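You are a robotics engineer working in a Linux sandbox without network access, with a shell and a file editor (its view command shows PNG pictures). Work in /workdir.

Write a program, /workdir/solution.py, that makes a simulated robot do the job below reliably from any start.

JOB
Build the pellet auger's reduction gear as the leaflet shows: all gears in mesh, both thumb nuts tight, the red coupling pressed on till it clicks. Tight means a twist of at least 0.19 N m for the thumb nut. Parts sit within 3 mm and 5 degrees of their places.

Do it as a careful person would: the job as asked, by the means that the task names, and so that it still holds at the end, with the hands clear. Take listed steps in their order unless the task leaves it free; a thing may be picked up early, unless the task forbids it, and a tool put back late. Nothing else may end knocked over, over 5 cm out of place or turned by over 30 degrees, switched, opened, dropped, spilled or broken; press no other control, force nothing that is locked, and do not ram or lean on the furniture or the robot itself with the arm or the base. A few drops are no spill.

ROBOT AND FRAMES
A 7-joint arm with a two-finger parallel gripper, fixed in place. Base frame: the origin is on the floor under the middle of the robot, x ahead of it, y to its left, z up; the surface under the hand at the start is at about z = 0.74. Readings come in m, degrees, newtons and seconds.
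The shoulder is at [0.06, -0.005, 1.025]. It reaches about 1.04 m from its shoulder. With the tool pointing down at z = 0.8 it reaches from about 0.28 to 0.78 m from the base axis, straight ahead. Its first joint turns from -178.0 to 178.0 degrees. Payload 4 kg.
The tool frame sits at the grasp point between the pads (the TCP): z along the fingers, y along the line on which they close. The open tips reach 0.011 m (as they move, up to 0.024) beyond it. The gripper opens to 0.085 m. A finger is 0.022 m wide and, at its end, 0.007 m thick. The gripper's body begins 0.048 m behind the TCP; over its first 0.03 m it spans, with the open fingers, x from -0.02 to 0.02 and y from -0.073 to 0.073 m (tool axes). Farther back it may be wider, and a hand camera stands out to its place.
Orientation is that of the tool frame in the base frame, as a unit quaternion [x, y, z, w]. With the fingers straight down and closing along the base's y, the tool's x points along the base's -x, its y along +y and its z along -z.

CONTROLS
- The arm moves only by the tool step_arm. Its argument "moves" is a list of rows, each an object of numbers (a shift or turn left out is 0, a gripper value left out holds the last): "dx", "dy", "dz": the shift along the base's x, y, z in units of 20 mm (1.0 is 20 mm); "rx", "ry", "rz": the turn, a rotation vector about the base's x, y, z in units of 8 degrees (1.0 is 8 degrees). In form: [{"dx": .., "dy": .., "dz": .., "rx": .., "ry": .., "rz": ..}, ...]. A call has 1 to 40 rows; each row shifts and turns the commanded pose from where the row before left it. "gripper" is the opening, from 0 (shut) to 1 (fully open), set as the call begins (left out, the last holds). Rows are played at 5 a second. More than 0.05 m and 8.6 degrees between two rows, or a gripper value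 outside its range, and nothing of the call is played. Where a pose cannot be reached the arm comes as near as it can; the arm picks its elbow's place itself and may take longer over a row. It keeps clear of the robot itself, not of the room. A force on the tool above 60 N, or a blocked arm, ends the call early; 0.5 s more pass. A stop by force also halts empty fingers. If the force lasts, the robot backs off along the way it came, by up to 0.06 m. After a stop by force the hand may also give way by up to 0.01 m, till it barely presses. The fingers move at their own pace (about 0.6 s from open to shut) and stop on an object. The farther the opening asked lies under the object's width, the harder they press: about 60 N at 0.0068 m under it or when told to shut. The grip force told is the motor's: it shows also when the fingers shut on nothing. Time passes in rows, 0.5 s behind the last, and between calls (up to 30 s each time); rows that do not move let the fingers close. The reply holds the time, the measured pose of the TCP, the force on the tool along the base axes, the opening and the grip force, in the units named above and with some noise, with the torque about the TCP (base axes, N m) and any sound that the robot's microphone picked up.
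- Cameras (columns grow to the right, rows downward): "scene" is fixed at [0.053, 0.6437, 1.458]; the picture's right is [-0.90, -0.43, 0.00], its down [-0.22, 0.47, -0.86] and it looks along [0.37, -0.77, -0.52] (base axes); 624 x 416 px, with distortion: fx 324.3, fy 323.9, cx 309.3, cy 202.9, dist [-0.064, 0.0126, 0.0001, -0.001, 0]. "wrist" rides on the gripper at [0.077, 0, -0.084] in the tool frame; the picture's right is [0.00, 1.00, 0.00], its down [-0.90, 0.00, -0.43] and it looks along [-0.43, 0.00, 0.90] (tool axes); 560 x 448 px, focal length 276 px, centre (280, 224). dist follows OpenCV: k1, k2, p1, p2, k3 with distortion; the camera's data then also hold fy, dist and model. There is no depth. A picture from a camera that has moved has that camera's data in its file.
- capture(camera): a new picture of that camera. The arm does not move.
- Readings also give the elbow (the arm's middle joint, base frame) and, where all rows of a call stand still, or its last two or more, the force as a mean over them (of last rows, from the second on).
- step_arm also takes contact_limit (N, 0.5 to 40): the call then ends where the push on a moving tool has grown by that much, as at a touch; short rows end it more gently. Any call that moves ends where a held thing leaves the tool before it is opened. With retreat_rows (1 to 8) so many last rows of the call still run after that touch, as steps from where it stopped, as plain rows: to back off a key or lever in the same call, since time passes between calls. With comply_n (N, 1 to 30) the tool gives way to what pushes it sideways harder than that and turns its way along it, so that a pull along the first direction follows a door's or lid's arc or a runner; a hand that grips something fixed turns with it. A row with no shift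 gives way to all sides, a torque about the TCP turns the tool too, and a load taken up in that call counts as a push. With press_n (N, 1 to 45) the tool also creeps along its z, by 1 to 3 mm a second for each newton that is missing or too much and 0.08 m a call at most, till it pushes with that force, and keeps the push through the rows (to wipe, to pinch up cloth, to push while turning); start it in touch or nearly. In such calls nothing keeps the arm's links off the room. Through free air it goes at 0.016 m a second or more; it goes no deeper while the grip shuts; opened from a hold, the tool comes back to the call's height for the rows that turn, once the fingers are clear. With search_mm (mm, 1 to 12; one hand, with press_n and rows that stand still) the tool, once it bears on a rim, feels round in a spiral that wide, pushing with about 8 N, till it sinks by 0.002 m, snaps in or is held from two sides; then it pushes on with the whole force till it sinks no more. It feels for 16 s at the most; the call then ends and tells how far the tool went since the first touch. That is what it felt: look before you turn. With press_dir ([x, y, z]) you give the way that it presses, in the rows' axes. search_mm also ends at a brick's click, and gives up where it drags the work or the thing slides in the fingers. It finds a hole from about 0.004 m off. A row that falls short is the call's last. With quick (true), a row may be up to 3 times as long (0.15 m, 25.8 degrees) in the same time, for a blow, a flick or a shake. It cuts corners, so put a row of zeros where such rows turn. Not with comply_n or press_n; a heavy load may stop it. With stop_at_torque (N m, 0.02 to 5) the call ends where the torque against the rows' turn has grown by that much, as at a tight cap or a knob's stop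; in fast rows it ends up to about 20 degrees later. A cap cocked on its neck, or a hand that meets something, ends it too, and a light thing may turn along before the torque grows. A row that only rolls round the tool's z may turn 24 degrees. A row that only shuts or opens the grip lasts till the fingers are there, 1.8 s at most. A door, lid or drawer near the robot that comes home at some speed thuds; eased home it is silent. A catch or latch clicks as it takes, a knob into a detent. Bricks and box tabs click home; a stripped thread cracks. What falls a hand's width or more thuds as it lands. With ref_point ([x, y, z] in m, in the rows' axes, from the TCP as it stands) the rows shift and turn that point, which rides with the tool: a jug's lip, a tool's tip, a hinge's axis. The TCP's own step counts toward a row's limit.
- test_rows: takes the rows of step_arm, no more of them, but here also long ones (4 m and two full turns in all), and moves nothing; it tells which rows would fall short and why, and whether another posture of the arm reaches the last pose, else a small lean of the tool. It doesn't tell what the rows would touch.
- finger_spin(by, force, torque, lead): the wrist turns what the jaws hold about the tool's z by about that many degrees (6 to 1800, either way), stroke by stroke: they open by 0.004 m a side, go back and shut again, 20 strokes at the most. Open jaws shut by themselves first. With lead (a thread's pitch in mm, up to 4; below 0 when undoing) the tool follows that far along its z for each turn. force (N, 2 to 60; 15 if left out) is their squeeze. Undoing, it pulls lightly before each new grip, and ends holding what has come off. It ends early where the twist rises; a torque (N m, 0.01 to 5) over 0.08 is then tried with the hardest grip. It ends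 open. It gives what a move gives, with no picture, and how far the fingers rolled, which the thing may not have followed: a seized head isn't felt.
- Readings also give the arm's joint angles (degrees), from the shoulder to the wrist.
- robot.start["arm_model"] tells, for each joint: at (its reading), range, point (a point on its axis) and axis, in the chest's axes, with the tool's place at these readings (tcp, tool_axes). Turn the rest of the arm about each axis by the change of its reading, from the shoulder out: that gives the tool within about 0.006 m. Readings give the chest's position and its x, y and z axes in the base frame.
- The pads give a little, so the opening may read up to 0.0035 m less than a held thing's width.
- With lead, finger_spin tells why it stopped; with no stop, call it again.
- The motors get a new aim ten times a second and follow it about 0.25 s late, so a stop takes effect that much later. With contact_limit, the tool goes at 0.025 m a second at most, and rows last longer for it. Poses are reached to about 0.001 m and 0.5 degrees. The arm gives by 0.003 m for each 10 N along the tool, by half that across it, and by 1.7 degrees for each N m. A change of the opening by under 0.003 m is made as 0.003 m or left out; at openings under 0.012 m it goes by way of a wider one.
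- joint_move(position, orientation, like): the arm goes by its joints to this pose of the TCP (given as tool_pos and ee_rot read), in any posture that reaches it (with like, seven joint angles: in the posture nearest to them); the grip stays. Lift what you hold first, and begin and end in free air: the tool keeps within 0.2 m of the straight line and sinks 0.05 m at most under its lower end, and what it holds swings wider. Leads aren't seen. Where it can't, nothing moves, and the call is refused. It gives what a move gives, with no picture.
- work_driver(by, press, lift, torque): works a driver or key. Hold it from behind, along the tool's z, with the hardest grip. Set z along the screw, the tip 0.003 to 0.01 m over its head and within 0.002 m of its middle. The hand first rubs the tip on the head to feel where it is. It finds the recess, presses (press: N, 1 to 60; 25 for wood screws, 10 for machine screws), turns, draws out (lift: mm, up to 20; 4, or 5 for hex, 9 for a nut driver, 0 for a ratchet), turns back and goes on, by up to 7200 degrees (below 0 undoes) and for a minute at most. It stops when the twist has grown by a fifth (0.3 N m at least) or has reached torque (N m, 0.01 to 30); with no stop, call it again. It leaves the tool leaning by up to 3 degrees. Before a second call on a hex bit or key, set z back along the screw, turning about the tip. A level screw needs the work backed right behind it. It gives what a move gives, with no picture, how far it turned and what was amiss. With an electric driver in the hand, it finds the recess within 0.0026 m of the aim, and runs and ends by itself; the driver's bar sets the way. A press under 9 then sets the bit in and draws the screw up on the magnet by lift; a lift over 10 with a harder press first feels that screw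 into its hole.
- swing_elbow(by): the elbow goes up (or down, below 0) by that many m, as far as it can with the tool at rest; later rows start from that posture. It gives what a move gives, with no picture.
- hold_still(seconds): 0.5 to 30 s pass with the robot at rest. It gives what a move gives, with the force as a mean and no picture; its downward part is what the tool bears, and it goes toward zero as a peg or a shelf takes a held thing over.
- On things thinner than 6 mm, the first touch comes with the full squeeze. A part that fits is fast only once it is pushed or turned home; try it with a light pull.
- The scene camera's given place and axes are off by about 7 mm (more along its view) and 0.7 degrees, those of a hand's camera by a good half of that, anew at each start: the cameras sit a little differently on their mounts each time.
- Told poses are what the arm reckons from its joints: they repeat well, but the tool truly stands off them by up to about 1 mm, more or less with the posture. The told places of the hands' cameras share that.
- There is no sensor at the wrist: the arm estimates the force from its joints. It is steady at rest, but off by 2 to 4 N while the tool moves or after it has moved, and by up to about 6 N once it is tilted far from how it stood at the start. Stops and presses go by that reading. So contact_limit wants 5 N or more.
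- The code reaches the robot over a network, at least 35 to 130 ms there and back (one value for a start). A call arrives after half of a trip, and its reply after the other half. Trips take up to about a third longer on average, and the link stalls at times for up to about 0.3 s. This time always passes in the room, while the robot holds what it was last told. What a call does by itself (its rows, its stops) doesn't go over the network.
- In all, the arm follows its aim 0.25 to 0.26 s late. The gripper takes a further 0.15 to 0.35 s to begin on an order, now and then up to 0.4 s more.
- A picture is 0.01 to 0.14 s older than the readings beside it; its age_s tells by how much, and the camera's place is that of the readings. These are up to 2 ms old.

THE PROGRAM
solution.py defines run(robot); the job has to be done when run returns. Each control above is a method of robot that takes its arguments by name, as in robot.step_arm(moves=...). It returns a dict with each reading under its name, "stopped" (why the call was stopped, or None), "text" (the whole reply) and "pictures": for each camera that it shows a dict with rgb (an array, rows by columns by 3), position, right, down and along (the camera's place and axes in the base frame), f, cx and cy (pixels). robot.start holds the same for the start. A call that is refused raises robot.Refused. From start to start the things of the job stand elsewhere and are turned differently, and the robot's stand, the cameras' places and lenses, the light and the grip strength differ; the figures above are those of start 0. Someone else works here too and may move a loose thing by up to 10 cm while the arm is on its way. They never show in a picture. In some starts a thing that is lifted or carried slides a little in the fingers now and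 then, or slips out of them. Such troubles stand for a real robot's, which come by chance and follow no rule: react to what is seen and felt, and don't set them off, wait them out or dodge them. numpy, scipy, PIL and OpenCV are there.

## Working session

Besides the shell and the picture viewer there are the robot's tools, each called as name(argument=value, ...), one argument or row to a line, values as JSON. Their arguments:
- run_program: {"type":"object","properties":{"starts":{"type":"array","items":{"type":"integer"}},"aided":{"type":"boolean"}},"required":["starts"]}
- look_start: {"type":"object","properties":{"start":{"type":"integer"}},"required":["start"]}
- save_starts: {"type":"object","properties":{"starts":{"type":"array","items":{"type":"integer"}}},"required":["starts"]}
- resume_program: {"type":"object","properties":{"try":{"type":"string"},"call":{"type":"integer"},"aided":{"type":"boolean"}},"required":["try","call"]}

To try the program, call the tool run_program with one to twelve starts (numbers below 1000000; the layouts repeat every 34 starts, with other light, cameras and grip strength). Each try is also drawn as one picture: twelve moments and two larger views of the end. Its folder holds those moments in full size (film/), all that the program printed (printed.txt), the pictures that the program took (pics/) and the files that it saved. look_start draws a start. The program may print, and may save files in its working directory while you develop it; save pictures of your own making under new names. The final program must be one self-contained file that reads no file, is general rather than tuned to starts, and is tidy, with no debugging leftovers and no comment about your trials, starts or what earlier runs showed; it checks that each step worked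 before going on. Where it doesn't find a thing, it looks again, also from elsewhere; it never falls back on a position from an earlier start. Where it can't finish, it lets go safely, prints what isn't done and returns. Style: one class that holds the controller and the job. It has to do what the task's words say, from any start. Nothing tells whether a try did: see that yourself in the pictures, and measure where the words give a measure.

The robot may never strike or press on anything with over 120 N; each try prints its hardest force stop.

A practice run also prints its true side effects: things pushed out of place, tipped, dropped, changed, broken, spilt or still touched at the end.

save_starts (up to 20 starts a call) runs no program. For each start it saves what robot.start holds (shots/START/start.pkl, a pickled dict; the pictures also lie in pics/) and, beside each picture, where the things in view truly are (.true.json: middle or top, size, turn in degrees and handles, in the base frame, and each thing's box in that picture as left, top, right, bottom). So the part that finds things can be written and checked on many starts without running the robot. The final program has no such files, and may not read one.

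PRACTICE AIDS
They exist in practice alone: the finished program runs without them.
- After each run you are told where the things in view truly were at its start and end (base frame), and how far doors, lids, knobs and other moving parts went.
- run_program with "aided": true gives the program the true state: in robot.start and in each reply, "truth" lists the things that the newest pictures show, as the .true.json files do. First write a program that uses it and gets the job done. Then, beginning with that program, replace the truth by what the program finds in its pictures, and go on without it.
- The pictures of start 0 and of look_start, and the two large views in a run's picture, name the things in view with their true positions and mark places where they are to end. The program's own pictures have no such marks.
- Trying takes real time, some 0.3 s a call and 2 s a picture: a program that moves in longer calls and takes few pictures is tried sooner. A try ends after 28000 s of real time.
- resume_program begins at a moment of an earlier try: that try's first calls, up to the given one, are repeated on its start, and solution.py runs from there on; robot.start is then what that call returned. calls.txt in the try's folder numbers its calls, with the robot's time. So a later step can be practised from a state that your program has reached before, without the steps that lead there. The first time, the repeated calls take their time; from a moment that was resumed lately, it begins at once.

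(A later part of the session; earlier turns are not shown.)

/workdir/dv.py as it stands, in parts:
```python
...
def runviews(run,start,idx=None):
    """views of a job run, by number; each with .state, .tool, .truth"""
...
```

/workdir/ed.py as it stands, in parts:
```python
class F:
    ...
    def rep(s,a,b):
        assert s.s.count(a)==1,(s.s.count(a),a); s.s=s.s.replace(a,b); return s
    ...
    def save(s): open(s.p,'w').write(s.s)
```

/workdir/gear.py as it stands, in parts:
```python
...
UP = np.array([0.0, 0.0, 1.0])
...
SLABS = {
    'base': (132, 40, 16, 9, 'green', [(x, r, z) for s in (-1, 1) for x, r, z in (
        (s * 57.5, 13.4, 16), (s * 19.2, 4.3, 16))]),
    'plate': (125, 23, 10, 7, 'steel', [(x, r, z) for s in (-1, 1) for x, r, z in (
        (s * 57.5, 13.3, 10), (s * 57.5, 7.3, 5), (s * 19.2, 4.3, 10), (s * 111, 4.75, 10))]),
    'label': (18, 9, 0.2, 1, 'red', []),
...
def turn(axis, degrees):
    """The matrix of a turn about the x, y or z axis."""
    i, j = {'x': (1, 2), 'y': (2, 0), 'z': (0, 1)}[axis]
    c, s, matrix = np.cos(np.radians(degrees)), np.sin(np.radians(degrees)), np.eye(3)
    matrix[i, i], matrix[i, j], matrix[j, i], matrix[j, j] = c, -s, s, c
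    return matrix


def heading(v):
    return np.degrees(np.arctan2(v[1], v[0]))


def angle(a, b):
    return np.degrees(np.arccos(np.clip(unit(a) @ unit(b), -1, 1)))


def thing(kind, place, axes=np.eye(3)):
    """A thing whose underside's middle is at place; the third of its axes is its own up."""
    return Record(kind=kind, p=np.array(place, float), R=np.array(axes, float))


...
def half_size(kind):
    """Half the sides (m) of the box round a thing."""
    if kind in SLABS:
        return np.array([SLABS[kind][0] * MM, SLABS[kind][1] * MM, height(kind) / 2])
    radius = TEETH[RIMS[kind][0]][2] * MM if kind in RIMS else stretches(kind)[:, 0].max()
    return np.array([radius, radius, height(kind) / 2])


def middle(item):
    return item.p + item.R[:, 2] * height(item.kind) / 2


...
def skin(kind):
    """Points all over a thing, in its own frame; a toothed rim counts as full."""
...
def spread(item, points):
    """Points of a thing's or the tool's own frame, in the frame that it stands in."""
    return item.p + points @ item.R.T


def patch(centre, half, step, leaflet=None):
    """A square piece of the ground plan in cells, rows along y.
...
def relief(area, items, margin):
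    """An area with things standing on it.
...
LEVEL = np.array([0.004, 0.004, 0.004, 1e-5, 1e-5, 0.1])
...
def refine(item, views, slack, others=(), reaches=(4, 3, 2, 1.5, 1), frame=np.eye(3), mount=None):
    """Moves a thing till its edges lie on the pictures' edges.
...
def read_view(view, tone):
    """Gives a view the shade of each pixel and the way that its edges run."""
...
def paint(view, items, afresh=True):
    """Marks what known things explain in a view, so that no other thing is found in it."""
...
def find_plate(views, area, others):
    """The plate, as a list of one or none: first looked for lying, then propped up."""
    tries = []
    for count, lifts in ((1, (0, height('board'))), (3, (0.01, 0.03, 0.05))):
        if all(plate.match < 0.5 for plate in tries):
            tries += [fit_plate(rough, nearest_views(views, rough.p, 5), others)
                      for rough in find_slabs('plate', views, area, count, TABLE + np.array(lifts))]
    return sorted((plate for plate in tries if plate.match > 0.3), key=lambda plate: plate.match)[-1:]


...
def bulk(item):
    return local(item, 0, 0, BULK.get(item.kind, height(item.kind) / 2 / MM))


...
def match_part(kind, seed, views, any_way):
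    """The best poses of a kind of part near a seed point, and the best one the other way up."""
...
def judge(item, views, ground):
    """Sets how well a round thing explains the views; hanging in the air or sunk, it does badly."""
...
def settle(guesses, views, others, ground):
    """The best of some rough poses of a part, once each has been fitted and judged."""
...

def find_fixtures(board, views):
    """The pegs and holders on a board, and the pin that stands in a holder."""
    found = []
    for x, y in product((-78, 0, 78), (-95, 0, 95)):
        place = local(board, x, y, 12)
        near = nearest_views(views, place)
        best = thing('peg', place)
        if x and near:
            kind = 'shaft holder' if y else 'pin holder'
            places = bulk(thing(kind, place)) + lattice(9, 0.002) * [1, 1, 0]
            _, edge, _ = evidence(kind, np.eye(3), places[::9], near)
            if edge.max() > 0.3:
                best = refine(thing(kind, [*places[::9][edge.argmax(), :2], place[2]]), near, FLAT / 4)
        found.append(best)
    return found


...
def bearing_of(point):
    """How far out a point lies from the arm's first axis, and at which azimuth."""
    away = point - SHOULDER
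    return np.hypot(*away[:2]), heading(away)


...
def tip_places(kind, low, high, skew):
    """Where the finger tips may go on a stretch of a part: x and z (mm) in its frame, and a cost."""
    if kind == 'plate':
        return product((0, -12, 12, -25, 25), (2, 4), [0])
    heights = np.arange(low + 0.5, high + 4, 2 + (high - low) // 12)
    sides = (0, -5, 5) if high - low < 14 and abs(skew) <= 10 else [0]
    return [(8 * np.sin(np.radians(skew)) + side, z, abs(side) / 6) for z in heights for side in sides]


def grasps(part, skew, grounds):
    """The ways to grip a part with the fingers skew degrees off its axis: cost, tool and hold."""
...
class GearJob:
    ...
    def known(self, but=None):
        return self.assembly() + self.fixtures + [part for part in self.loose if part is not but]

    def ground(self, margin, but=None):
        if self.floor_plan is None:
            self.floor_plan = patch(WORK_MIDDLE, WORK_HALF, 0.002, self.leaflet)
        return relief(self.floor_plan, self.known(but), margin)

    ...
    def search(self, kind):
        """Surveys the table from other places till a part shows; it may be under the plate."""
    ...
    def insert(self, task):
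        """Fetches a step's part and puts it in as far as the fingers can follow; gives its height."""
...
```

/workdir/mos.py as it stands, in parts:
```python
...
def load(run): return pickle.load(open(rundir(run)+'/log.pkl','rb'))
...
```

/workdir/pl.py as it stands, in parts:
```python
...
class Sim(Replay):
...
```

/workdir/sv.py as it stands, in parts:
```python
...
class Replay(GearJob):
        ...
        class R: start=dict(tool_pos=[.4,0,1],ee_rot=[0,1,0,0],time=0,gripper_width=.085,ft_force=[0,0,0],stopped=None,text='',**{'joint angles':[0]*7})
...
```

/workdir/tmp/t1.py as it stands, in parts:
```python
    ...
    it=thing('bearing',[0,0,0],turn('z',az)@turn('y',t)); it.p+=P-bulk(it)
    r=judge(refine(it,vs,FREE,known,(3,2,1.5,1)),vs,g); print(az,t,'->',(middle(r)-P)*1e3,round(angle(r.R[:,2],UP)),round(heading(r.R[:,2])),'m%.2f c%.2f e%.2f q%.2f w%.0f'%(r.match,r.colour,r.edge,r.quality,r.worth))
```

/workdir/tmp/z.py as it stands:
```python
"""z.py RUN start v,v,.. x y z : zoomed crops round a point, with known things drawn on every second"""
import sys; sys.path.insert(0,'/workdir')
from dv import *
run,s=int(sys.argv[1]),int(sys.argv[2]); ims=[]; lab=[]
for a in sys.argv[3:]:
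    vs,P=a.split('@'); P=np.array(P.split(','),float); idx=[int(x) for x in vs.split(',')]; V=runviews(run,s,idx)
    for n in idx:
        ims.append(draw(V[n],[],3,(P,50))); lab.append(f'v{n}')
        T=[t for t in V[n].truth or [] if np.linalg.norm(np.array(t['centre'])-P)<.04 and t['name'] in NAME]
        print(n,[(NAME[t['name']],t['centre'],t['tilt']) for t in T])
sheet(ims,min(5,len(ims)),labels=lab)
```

```bash
cd /workdir && ls tmp/sv_*.pkl | tr '\n' ' '; nproc; grep -h -m1 'fit_plate' runs/02[456]_start*/trace.txt | awk '{print $NF}' | tr '\n' ' '; rm tmp/sv_*.pkl; (time python3 pl.py 26:58,55,54,62,36,67,46,50,69,71,73,76 25:38,40,35,37,39,42,45,48,49,51) 2>&1 | cut -c1-700
```

```text
tmp/sv_25_35.pkl tmp/sv_25_37.pkl tmp/sv_25_38.pkl tmp/sv_25_39.pkl tmp/sv_25_40.pkl tmp/sv_25_42.pkl tmp/sv_25_45.pkl tmp/sv_25_48.pkl tmp/sv_25_49.pkl tmp/sv_25_51.pkl 2
m0.49> m0.58> m0.65> m0.53> m0.64> m0.49> m0.72> m0.67> m0.74> m0.64> m0.60> m0.63> m0.65> m0.74> m0.47> m0.77> m0.71> m0.69> m0.60> m0.71> m0.46> m0.50> m0.72> m0.56> m0.54> m0.74> m0.52> m0.58> m0.55> 58(24) 2s 14.bearing(t0 r0.80) ASIDE c1.2 sk20 t20 w26 l0 gt0 r0.62 | !! 15 none bearing
55(21) 3s 3.bearing(t0 r0.81) ASIDE c1.2 sk20 t20 w26 l0 gt0 r0.57 | 5.short spacer(t0 r0.83) c2.5 sk30 t30 w15 l1 gt0 r0.55 | 15.bearing(t0 r0.78) ASIDE c4.7 sk60 t60 w26 l0 gt45 r0.47
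54(20) 2s 15.bearing(t0 r0.74) ASIDE c-0.1 sk10 t10 w26 l0 gt0 r0.53
62(28) 5s 3.plate(t0 r0.42) ASIDE c0.2 sk0 t0 w46 l0 gt0 r0.53 | 6.wheel(t20 r0.82) c3.1 sk50 t31 w10 l0 gt0 r0.65 | 15.bearing(t39 r0.66) ASIDE c2.8 sk60 t21 w26 l0 gt30 r0.51 | 16.nut(t61 r0.69) ASIDE c2.7 sk60 t1 w25 l0 gt15 r0.52
36(2) 3s 3.plate(t0 r0.34) ASIDE c-0.0 sk0 t0 w46 l0 gt0 r0.46 | 3.bearing(t11 r0.36) ASIDE c-0.7 sk0 t11 w26 l0 gt0 r0.37 | !! 12 none pinion
67(33) 4s 3.bearing(t55 r0.70) ASIDE c2.5 sk40 t19 w26 l0 gt15 r0.58 | 5.short spacer(t90 r0.53) c5.2 sk40 t50 w15 l4 gt0 r0.60 | 15.bearing(t0 r0.75) ASIDE c-0.2 sk10 t10 w26 l0 gt0 r0.53 | 16.nut(t0 r0.75) ASIDE c-0.0 sk10 t10 w25 l0 gt0 r0.53 | 17.nut(t0 r0.77) ASIDE c-0.4 sk10 t10 w25 l0 gt0 r0.53
46(12) 2s 7.double gear(t41 r0.29) c2.8 sk30 t14 w58 l0 gt0 r0.44
50(16) 2s 11.long spacer(t90 r0.42) c3.8 sk50 t40 w18 l0 gt0 r0.51
69(1) 3s 3.bearing(t41 r0.38) ASIDE c1.9 sk50 t14 w26 l0 gt15 r0.52 | 15.bearing(t0 r0.78) ASIDE c0.9 sk10 t10 w26 l0 gt0 r0.50 | 17.nut(t0 r0.76) ASIDE c0.0 sk10 t10 w25 l0 gt0 r0.53
71(3) 10s 5.nut(t0 r0.44) ASIDE c-1.0 sk0 t0 w25 l0 gt0 r0.48 | 5.long spacer(t2 r0.54) ASIDE c-0.9 sk0 t2 w18 l0 gt0 r0.47 | 5.long spacer(t0 r0.47) ASIDE c-0.9 sk0 t0 w18 l0 gt0 r0.53 | 5.pinion(t1 r0.65) ASIDE c-0.9 sk0 t1 w10 l0 gt0 r0.46 | 5.plate(t0 r0.37) ASIDE c0.1 sk0 t0 w46 l0 gt0 r0.65 | 5.plate(t0 r0.65) ASIDE c-0.5 sk0 t0 w46 l0 gt0 r0.43 | !! 5 the short spacer cannot be gripped in a way that fits | 8.plate(t0 r0.43) ASIDE c-0.1 sk0 t0 w46 l0 gt0 r0.65 | 8.plate(t0 r0.65) ASIDE c-0.5 sk0 t0 w46 l0 gt0 r0.43 | 8.plate(t0 r0.43) ASIDE c0.4 sk10 t10 w46 l0 gt0 r0.65 | 8.plate(t0 r0.65) ASIDE c-0.0 sk10 t10 w46 l0 gt0 r0.43 | 8.plate(t0 r0.43) ASIDE c0.7 sk10 t10 w46 l0 gt0 r0.65 |
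73(5) 4s 3.bearing(t47 r0.50) ASIDE c1.1 sk10 t37 w26 l1 gt0 r0.55 | 4.bearing(t50 r0.33) ASIDE c3.0 sk60 t16 w26 l0 gt30 r0.42
76(8) 2s 6.wheel(t20 r0.81) c2.5 sk40 t20 w10 l0 gt0 r0.63
38(4) 3s 14.bearing(t0 r0.82) ASIDE c4.9 sk60 t60 w26 l0 gt45 r0.60 | 15.bearing(t0 r0.79) ASIDE c4.7 sk60 t60 w26 l0 gt45 r0.60
40(6) 3s 18.coupling(t0 r0.78) ASIDE c1.6 sk20 t20 w25 l0 gt15 r0.46
35(1) 3s 3.bearing(t47 r0.38) ASIDE c2.1 sk50 t12 w26 l0 gt15 r0.52 | 15.bearing(t0 r0.78) ASIDE c1.0 sk20 t20 w26 l0 gt15 r0.50 | 17.nut(t0 r0.76) ASIDE c0.0 sk10 t10 w25 l0 gt0 r0.53
37(3) 5s 5.short spacer(t90 r0.58) ASIDE c8.4 sk90 t0 w15 l0 gt90 r0.49 | 5.short spacer(t90 r0.49) ASIDE c5.8 sk60 t30 w15 l1 gt15 r0.43 | 15.bearing(t45 r0.70) ASIDE c3.5 sk70 t25 w26 l0 gt30 r0.47
39(5) 3s 3.bearing(t48 r0.50) ASIDE c1.4 sk30 t18 w26 l0 gt15 r0.55 | 4.bearing(t51 r0.33) ASIDE c4.9 sk90 t39 w26 l0 gt60 r0.43
42(8) 2s 6.wheel(t21 r0.81) c2.6 sk40 t19 w10 l0 gt0 r0.63
45(11) 4s 3.plate(t0 r0.36) ASIDE c-0.3 sk0 t0 w46 l0 gt0 r0.63 | 3.bearing(t49 r0.38) ASIDE c1.2 sk20 t29 w26 l0 gt15 r0.54 | 15.bearing(t0 r0.77) ASIDE c0.2 sk10 t10 w26 l1 gt0 r0.60
48(14) 3s 14.bearing(t54 r0.71) ASIDE c3.5 sk70 t16 w26 l0 gt30 r0.53 | 15.bearing(t0 r0.86) ASIDE c4.6 sk60 t60 w26 l0 gt45 r0.53
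49(15) 2s 
51(17) 4s 4.bearing(t0 r0.77) ASIDE c0.4 sk10 t10 w26 l0 gt0 r0.47 | 14.bearing(t41 r0.45) ASIDE c3.3 sk70 t29 w26 l0 gt30 r0.45 | 17.nut(t0 r0.74) ASIDE c0.8 sk10 t10 w25 l0 gt0 r0.50

real	4m46.417s
user	8m55.028s
sys	0m6.090s
```

```bash
cd /workdir && cat > e1.py <<'EOF'
from ed import F
F('plan.py').rep("abs(skew) <= 10 else [0]","abs(skew) <= 60 else [0]").save()
F('find.py').rep("if plate.match > 0.3)","if plate.match > 0.35)").save()
EOF
python3 e1.py && ./build.sh && cat > tmp/t3.py <<'EOF'
import sys; sys.path.insert(0,'/workdir')
from pl import *
import gear
np.set_printoptions(precision=4)
for run,st,kind in ((26,62,'bearing'),(25,45,'bearing'),(26,71,'short spacer'),(25,37,'short spacer'),(26,67,'short spacer'),(25,39,'bearing')):
    j=Sim([]); j.__dict__.update(pickle.load(open(f'/workdir/tmp/sv_{run}_{st}.pkl','rb')))
    for part in j.loose:
        if part.kind==kind and angle(part.R[:,2],UP)>20:
            print(st,middle(part),round(angle(part.R[:,2],UP)),round(heading(part.R[:,2])-bearing_of(part.p)[1]), 'low',spread(part,skin(kind))[:,2].min().round(4), [ (o.kind,np.round((middle(part)-o.p)@o.R*1e3)) for o in j.known(part) if o.kind in SLABS and (abs((middle(part)-o.p)@o.R)[:2]<half_size(o.kind)[:2]+.025).all()])
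            G=(j.ground(.002),j.ground(.006,but=part)); out=[]
            hc=gear.hold_cost
            for skew in range(-120,121,10):
                best=[]
                def spy(held,low,high,least):
                    c=hc(held,low,high,0.1)
                    if c<9: best.append((1-c/2)*min(high-low-3.5,19))
                    return c
                gear.hold_cost=spy; list(grasps(part,skew,G)); gear.hold_cost=hc
                if best: out.append(f'{skew}:{max(best):.1f}')
            print('   ',' '.join(out))
EOF
OMP_NUM_THREADS=1 python3 tmp/t3.py; python3 sv.py 26:36
```

```text
62 [0.707  0.1278 0.7527] 39 -47 low 0.7416 [('board', array([-123.,    8.,   13.]))]
    -70:4.5 -60:4.5 -50:4.5 -40:4.5 -30:3.2 20:3.6 30:4.5 40:4.5 50:4.5 60:4.5 70:4.5 80:4.5 90:4.5
45 [0.3776 0.2161 0.7522] 49 7 low 0.7399 [('plate', array([-33., -26.,  12.]))]
    -60:3.3 -50:1.3 -40:0.9 10:2.5 20:2.5 30:2.9 40:4.5 50:1.4 60:3.3
71 [0.5773 0.2619 0.748 ] 90 -166 low 0.7406 [('board', array([ 122., -142.,    8.]))]
    
37 [0.5768 0.261  0.7481] 90 106 low 0.7407 [('board', array([ 122., -141.,    8.]))]
    -120:7.9 -110:9.1 -100:8.5 -90:7.5 -80:5.9 -70:0.4 80:5.9 90:7.5 100:8.5 110:9.1 120:7.9
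67 [0.2596 0.485  0.7489] 90 84 low 0.7415 [('board', array([-123.,   95.,    9.]))]
    -120:1.6 -110:3.3 -70:0.1 70:0.1 110:3.3 120:1.6
39 [0.2807 0.2388 0.752 ] 51 -203 low 0.7395 [('plate', array([-104.,   26.,   12.]))]
    -100:2.0 -90:4.5 -70:3.8 -60:3.3 -50:1.4 -40:2.6 40:2.6 50:0.7
39 [0.2251 0.4677 0.7533] 48 37 low 0.7411 [('plate', array([129.,  -8.,  13.]))]
    -80:4.5 -70:4.5 -60:3.1 -50:3.2 -40:4.0 -30:2.3 -20:1.8 20:0.8 30:4.5 40:4.0 50:3.2 60:3.1 70:4.5 80:4.5 90:4.5 100:4.5
36(2) 23s tone[ 4.719  0.436 -0.04 ] base m0.73 boards2 leafTrue meanq2.17 minq1.50 n17 TILT bearing [0.421 0.025 0.752] t49 seen11; MISS pinion [ 0.489 -0.422  0.753] t90
```

```bash
cd /workdir && for s in 67 71; do grep -n -B12 -m1 -E 'inspect -> <short spacer .* t(7|8|9|10)[0-9] ' runs/026_start$s/trace.txt | grep -E 'look v|inspect' | cut -c1-120; done; grep -E 'inspect -> <short spacer' runs/026_start71/trace.txt runs/026_start67/trace.txt | cut -c1-150
```

```text
338- 338.0   look v72
340- 340.4   look v73
343- 340.4  inspect <short spacer [0.2542 0.4877 0.7479] t87 m0.58 q1.63>
345- 344.1   look v74
347- 346.5   look v75
349: 346.5  inspect -> <short spacer [0.2574 0.4807 0.7539] t103 m0.44 q1.27>
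327- 346.7  inspect <short spacer [0.5818 0.2655 0.7477] t81 m0.37 q1.40>
329- 349.6   look v69
331- 352.1   look v70
333: 352.1  inspect -> <short spacer [0.582  0.2665 0.7499] t84 m0.49 q1.72>
runs/026_start71/trace.txt: 352.1  inspect -> <short spacer [0.582  0.2665 0.7499] t84 m0.49 q1.72>
runs/026_start71/trace.txt: 383.7  inspect -> <short spacer [0.5822 0.2666 0.7502] t84 m0.49 q1.68>
runs/026_start71/trace.txt: 412.8  inspect -> <short spacer [0.5822 0.2662 0.7504] t84 m0.46 q1.65>
runs/026_start71/trace.txt: 443.5  inspect -> <short spacer [0.5821 0.2666 0.7502] t85 m0.47 q1.67>
runs/026_start71/trace.txt: 474.1  inspect -> <short spacer [0.5821 0.2663 0.7506] t84 m0.48 q1.76>
runs/026_start71/trace.txt: 515.2  inspect -> <short spacer [0.5822 0.2663 0.7503] t83 m0.45 q1.59>
runs/026_start71/trace.txt: 551.6  inspect -> <short spacer [0.5822 0.2664 0.7501] t84 m0.46 q1.63>
runs/026_start71/trace.txt: 569.1  inspect -> <short spacer [0.5821 0.2663 0.7503] t85 m0.49 q1.71>
runs/026_start71/trace.txt: 608.3  inspect -> <short spacer [0.5719 0.2671 0.7516] t106 m0.50 q1.65>
runs/026_start71/trace.txt: 741.2  inspect -> <short spacer [0.0261 0.6541 0.7405] t0 m0.53 q2.10>
runs/026_start67/trace.txt: 346.5  inspect -> <short spacer [0.2574 0.4807 0.7539] t103 m0.44 q1.27>
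runs/026_start67/trace.txt: 392.4  inspect -> <short spacer [0.2567 0.4801 0.7555] t109 m0.49 q1.51>
runs/026_start67/trace.txt: 419.2  inspect -> <short spacer [0.2568 0.4796 0.7545] t109 m0.44 q1.27>
runs/026_start67/trace.txt: 454.6  inspect -> <short spacer [0.6941 0.0368 0.7413] t0 m0.51 q1.91>
runs/026_start67/trace.txt: 487.7  inspect -> <short spacer [0.6151 0.2334 0.7519] t0 m0.50 q1.72>
runs/026_start67/trace.txt: 730.0  inspect -> <short spacer [0.2612 0.4928 0.7533] t81 m0.33 q1.23>
runs/026_start67/trace.txt: 757.2  inspect -> <short spacer [0.2545 0.4893 0.7516] t74 m0.52 q1.33>
runs/026_start67/trace.txt: 822.3  inspect -> <short spacer [0.4669 0.3567 0.7875] t67 m0.51 q1.28> cpu1.0
```

```bash
cd /workdir && python3 tmp/z.py 26 67 72,73,74,75@.259,.485,.748 && cp tmp/a.png tmp/b.png && python3 tmp/z.py 26 71 69,70@.577,.262,.748 && python3 -c "
import cv2,numpy as np
a,b=cv2.imread('/workdir/tmp/b.png'),cv2.imread('/workdir/tmp/a.png'); cv2.imwrite('/workdir/tmp/a.png',np.hstack([a,b]))"
```

```text
72 [('short spacer', [0.26, 0.484, 0.747], 90)]
73 [('short spacer', [0.26, 0.484, 0.747], 90)]
74 [('short spacer', [0.26, 0.484, 0.747], 90)]
75 [('short spacer', [0.26, 0.484, 0.747], 90)]
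69 [('short spacer', [0.576, 0.261, 0.747], 90)]
70 [('short spacer', [0.576, 0.261, 0.747], 90)]
```

View /workdir/tmp/a.png

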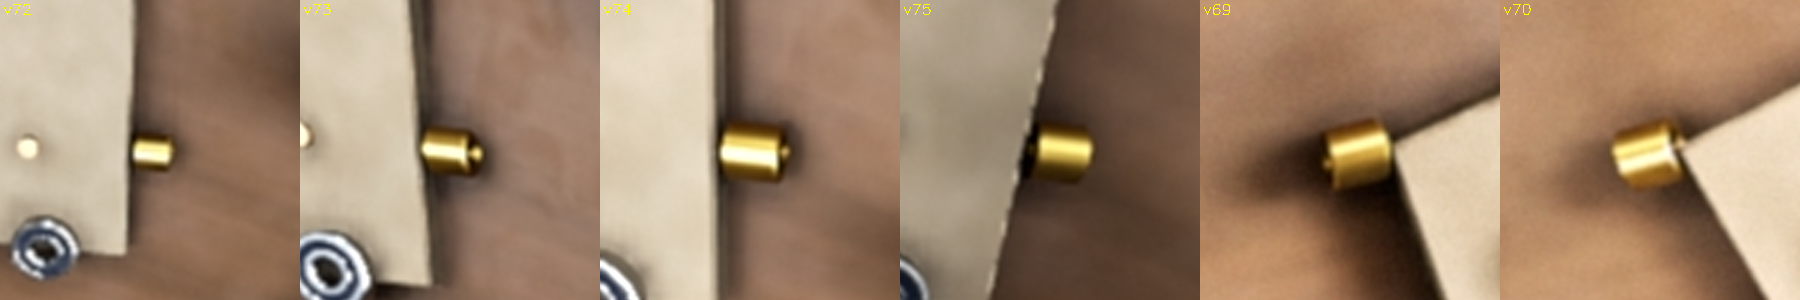

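```bash
cd /workdir && cat > tmp/t4.py <<'EOF'
import sys; sys.path.insert(0,'/workdir')
from dv import *
np.set_printoptions(precision=4)
import re
def views_before(run,s,kind):
    L=open(f'/workdir/runs/{run:03d}_start{s}/trace.txt').read().split('\n'); out=[]
    for i,l in enumerate(L):
        m=re.search(r'inspect -> <%s \[([^]]*)\] t(\d+)'%kind,l)
        if m and 50<int(m.group(2))<130: out.append(([int(x.split('look v')[1]) for x in L[i-7:i] if 'look v' in x][-2:],np.array(m.group(1).split(),float)))
    return out
for run,s in ((26,71),(26,67),(23,3)):
  for idx,P in views_before(run,s,'short spacer')[::3]:
    V=runviews(run,s,idx); vs=[read_view(v,v.state['tone']) for v in V.values()]; st=vs[0].state
    T=[t for t in vs[0].truth if t['name']=='short spacer' and np.linalg.norm(t['centre']-P)<.02]
    if not T: continue
    P=np.array(T[0]['centre']); print(s,idx,P,T[0]['tilt'],T[0]['yaw'])
    known=[st['base']]+st['fixtures']+[p for p in st['loose'] if np.linalg.norm(middle(p)-P)>.02]
    for v in vs: paint(v,known)
    g=relief(patch(P,.1,.002),known,.002)
    for az in range(0,180,20):
        it=thing('short spacer',[0,0,0],turn('z',az)@turn('y',90)); it.p+=P-bulk(it)
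        r=judge(refine(it,vs,LEVEL,known,(3,2,1.5,1)),vs,g); print('  ',az,'->',((middle(r)-P)*1e3).round(1),round(heading(r.R[:,2])),'m%.2f c%.2f e%.2f q%.2f w%.0f'%(r.match,r.colour,r.edge,r.quality,r.worth))
    r=settle(match_part('short spacer',P,vs,True),vs,known,g); print('  fresh',((middle(r)-P)*1e3).round(1),round(angle(r.R[:,2],UP)),round(heading(r.R[:,2])),'q%.2f w%.0f'%(r.quality,r.worth))
EOF
OMP_NUM_THREADS=1 python3 tmp/t4.py
```

```text
71 [69, 70] [0.576 0.261 0.747] 90 42.0
   0 -> [ 1.4 -0.4  2.1] 2 m0.30 c0.64 e0.15 q1.09 w93
   20 -> [0.1 0.6 2.9] 20 m0.30 c0.71 e0.30 q1.31 w144
   40 -> [1.  0.9 3.4] 40 m0.38 c0.81 e0.45 q1.64 w215
   60 -> [0.3 0.3 2.8] 58 m0.33 c0.76 e0.34 q1.43 w165
   80 -> [-0.8  0.4 -0.8] 78 m0.26 c0.71 e0.10 q1.07 w89
   100 -> [-0.9 -0.3 -1.2] 98 m0.25 c0.70 e0.11 q1.06 w90
   120 -> [0.6 0.2 0.8] 130 m0.51 c0.84 e0.34 q1.69 w238
   140 -> [1.  0.2 1.6] 135 m0.54 c0.84 e0.42 q1.79 w272
   160 -> [ 0.  -0.5  0.3] 161 m0.32 c0.76 e0.10 q1.19 w104
  fresh [0.7 0.4 1.4] 90 132 q1.71 w245
71 [93, 94] [0.576 0.261 0.747] 90 42.0
   0 -> [ 1.6 -0.5  2.5] 1 m0.34 c0.59 e0.17 q1.10 w96
   20 -> [0.1 0.2 0. ] 18 m0.28 c0.71 e0.21 q1.19 w113
   40 -> [1.  0.  0.8] 39 m0.33 c0.78 e0.39 q1.49 w179
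   60 -> [0.6 0.3 1.9] 57 m0.38 c0.73 e0.38 q1.50 w186
   80 -> [0.  0.5 1.7] 74 m0.28 c0.69 e0.11 q1.09 w92
   100 -> [-0.6 -0.9 -0.7] 100 m0.28 c0.64 e0.08 q1.00 w79
   120 -> [0.6 0.2 0.3] 128 m0.51 c0.81 e0.30 q1.62 w219
   140 -> [0.8 0.4 1. ] 136 m0.52 c0.84 e0.33 q1.68 w234
   160 -> [-0.1 -1.1  0.8] 161 m0.38 c0.65 e0.15 q1.18 w108
  fresh [1.1 1.9 5.8] 94 43 q1.67 w215
71 [119, 120] [0.576 0.261 0.747] 90 42.0
   0 -> [ 1.3 -0.1  0.8] 0 m0.29 c0.65 e0.12 q1.06 w85
   20 -> [0.1 0.9 1.7] 17 m0.33 c0.73 e0.26 q1.32 w140
   40 -> [1.4 0.3 2.2] 38 m0.35 c0.81 e0.41 q1.56 w194
   60 -> [-0.4  0.5  1. ] 59 m0.35 c0.73 e0.30 q1.39 w156
   80 -> [1.  0.4 1.1] 81 m0.28 c0.68 e0.12 q1.08 w91
   100 -> [-0.8 -0.4 -2.6] 99 m0.26 c0.69 e0.12 q0.98 w85
   120 -> [0.8 0.  0.1] 130 m0.52 c0.83 e0.35 q1.70 w243
   140 -> [0.8 0.2 1. ] 134 m0.53 c0.83 e0.37 q1.74 w254
   160 -> [-0.2 -1.4  0.8] 160 m0.37 c0.65 e0.13 q1.15 w101
  fresh [0.8 0.3 1.1] 90 132 q1.75 w255
67 [74, 75] [0.26  0.484 0.747] 90 61.0
   0 -> [-0.2 -0.8  0.3] -5 m0.29 c0.56 e0.14 q0.23 w20
   20 -> [-0.5  0.5 -0.2] 19 m0.27 c0.51 e0.07 q0.02 w9
   40 -> [-0.2 -0.5 -1.4] 38 m0.33 c0.51 e0.22 q0.15 w8
   60 -> [-0.6  0.3  2.1] 59 m0.38 c0.58 e0.36 q0.68 w57
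   80 -> [ 0.5 -0.2  0.5] 80 m0.32 c0.54 e0.27 q0.42 w34
   100 -> [-1.1  0.8  0. ] 98 m0.28 c0.50 e0.06 q0.01 w9
   120 -> [-0.3  0.3 -1.7] 119 m0.38 c0.59 e0.09 q0.12 w5
   140 -> [-0.4  0.4  0.3] 149 m0.57 c0.73 e0.38 q0.91 w58
   160 -> [-0.3  0.3  0.3] 152 m0.57 c0.71 e0.46 q0.97 w63
  fresh [0.5 1.6 3.5] 104 63 q1.08 w91
67 [172, 173] [0.259 0.485 0.747] 90 61.0
   0 -> [-0.2  0.4  0. ] 2 m0.32 c0.57 e0.11 q0.19 w15
   20 -> [-0.2  0.5  0.8] 17 m0.33 c0.53 e0.11 q0.22 w19
   40 -> [-0.9  0.4  0.9] 42 m0.29 c0.49 e0.23 q0.20 w18
   60 -> [-0.4  0.1  2.8] 59 m0.32 c0.61 e0.27 q0.61 w53
   80 -> [-0.5 -0.4 -0.3] 79 m0.27 c0.57 e0.17 q0.16 w14
   100 -> [-0.3  1.3  1.4] 96 m0.28 c0.50 e0.08 q0.17 w17
   120 -> [ 0.1  0.3 -1.5] 118 m0.36 c0.59 e0.11 q0.11 w5
   140 -> [-0.1 -0.   1.1] 147 m0.48 c0.72 e0.30 q0.77 w53
   160 -> [-0.  -0.2  1.2] 154 m0.51 c0.71 e0.34 q0.84 w60
  fresh [0.1 0.8 5.3] 90 62 q0.90 w91
3 [53, 54] [0.576 0.261 0.747] 90 42.0
   0 -> [ 0.4  0.8 -0.9] 0 m0.33 c0.59 e0.21 q1.13 w106
   20 -> [-0.4 -0.1  1.5] 21 m0.26 c0.64 e0.23 q1.13 w110
   40 -> [-0.2 -0.   3. ] 42 m0.36 c0.75 e0.43 q1.54 w195
   60 -> [-0.  -1.3  0.9] 56 m0.38 c0.65 e0.39 q1.41 w171
   80 -> [ 0.7 -0.1 -0.5] 80 m0.27 c0.66 e0.15 q1.07 w92
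   100 -> [-0.   0.6 -1.3] 103 m0.32 c0.67 e0.18 q1.17 w116
   120 -> [-0.6 -0.6  0.6] 129 m0.51 c0.76 e0.32 q1.59 w213
   140 -> [-0.5 -0.6  0.6] 133 m0.50 c0.76 e0.32 q1.58 w210
   160 -> [-0.6 -0.4 -1.3] 160 m0.34 c0.68 e0.11 q1.14 w97
  fresh [-0.5 -0.4  1.1] 90 131 q1.60 w216
```

```bash
cd /workdir && ls && wc -l src/*.py && cat build.sh && cat ed.py
```

```text
__pycache__
ba.py
build.sh
collect.py
crops.py
dev.py
dv.py
e1.py
ed.py
exp.py
gear.py
geo.py
kin.py
lw.py
meas.py
mos.py
pics
pk.py
pl.py
pp.py
rect.py
runs
shots
show.sh
solution.py
src
start0
sv.py
t_board.py
t_cal.py
t_dbg.py
t_dims.py
t_find.py
t_fitparts.py
t_flank.py
t_gmm.py
t_gmm2.py
t_h0.py
t_hull.py
t_label.py
t_parts.py
t_pix.py
t_plan.py
t_side.py
t_teeth.py
t_teeth2.py
tf.sh
tmp
tr.sh
   530 src/find.py
   208 src/fit.py
   739 src/job.py
   257 src/plan.py
   323 src/shapes.py
    96 src/trace.py
  2153 total
#!/bin/bash
# build.sh [dev N | final]
cd /workdir; cat src/shapes.py src/fit.py src/find.py src/plan.py src/job.py > gear.py
if [ "$1" = dev ]; then (echo "import os; os.environ['OMP_NUM_THREADS']=os.environ['OPENBLAS_NUM_THREADS']='1'"; cat gear.py src/trace.py $3; echo "DEV_STEPS=${2:-0}") > solution.py; fi
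if [ "$1" = final ]; then cp gear.py solution.py; fi
class F:
    def __init__(s,p): s.p='/workdir/src/'+p; s.s=open(s.p).read()
    def rep(s,a,b):
        assert s.s.count(a)==1,(s.s.count(a),a); s.s=s.s.replace(a,b); return s
    def between(s,a,b,new):
        i=s.s.index(a); j=s.s.index(b,i); s.s=s.s[:i]+new+s.s[j:]; return s
    def save(s): open(s.p,'w').write(s.s)
```

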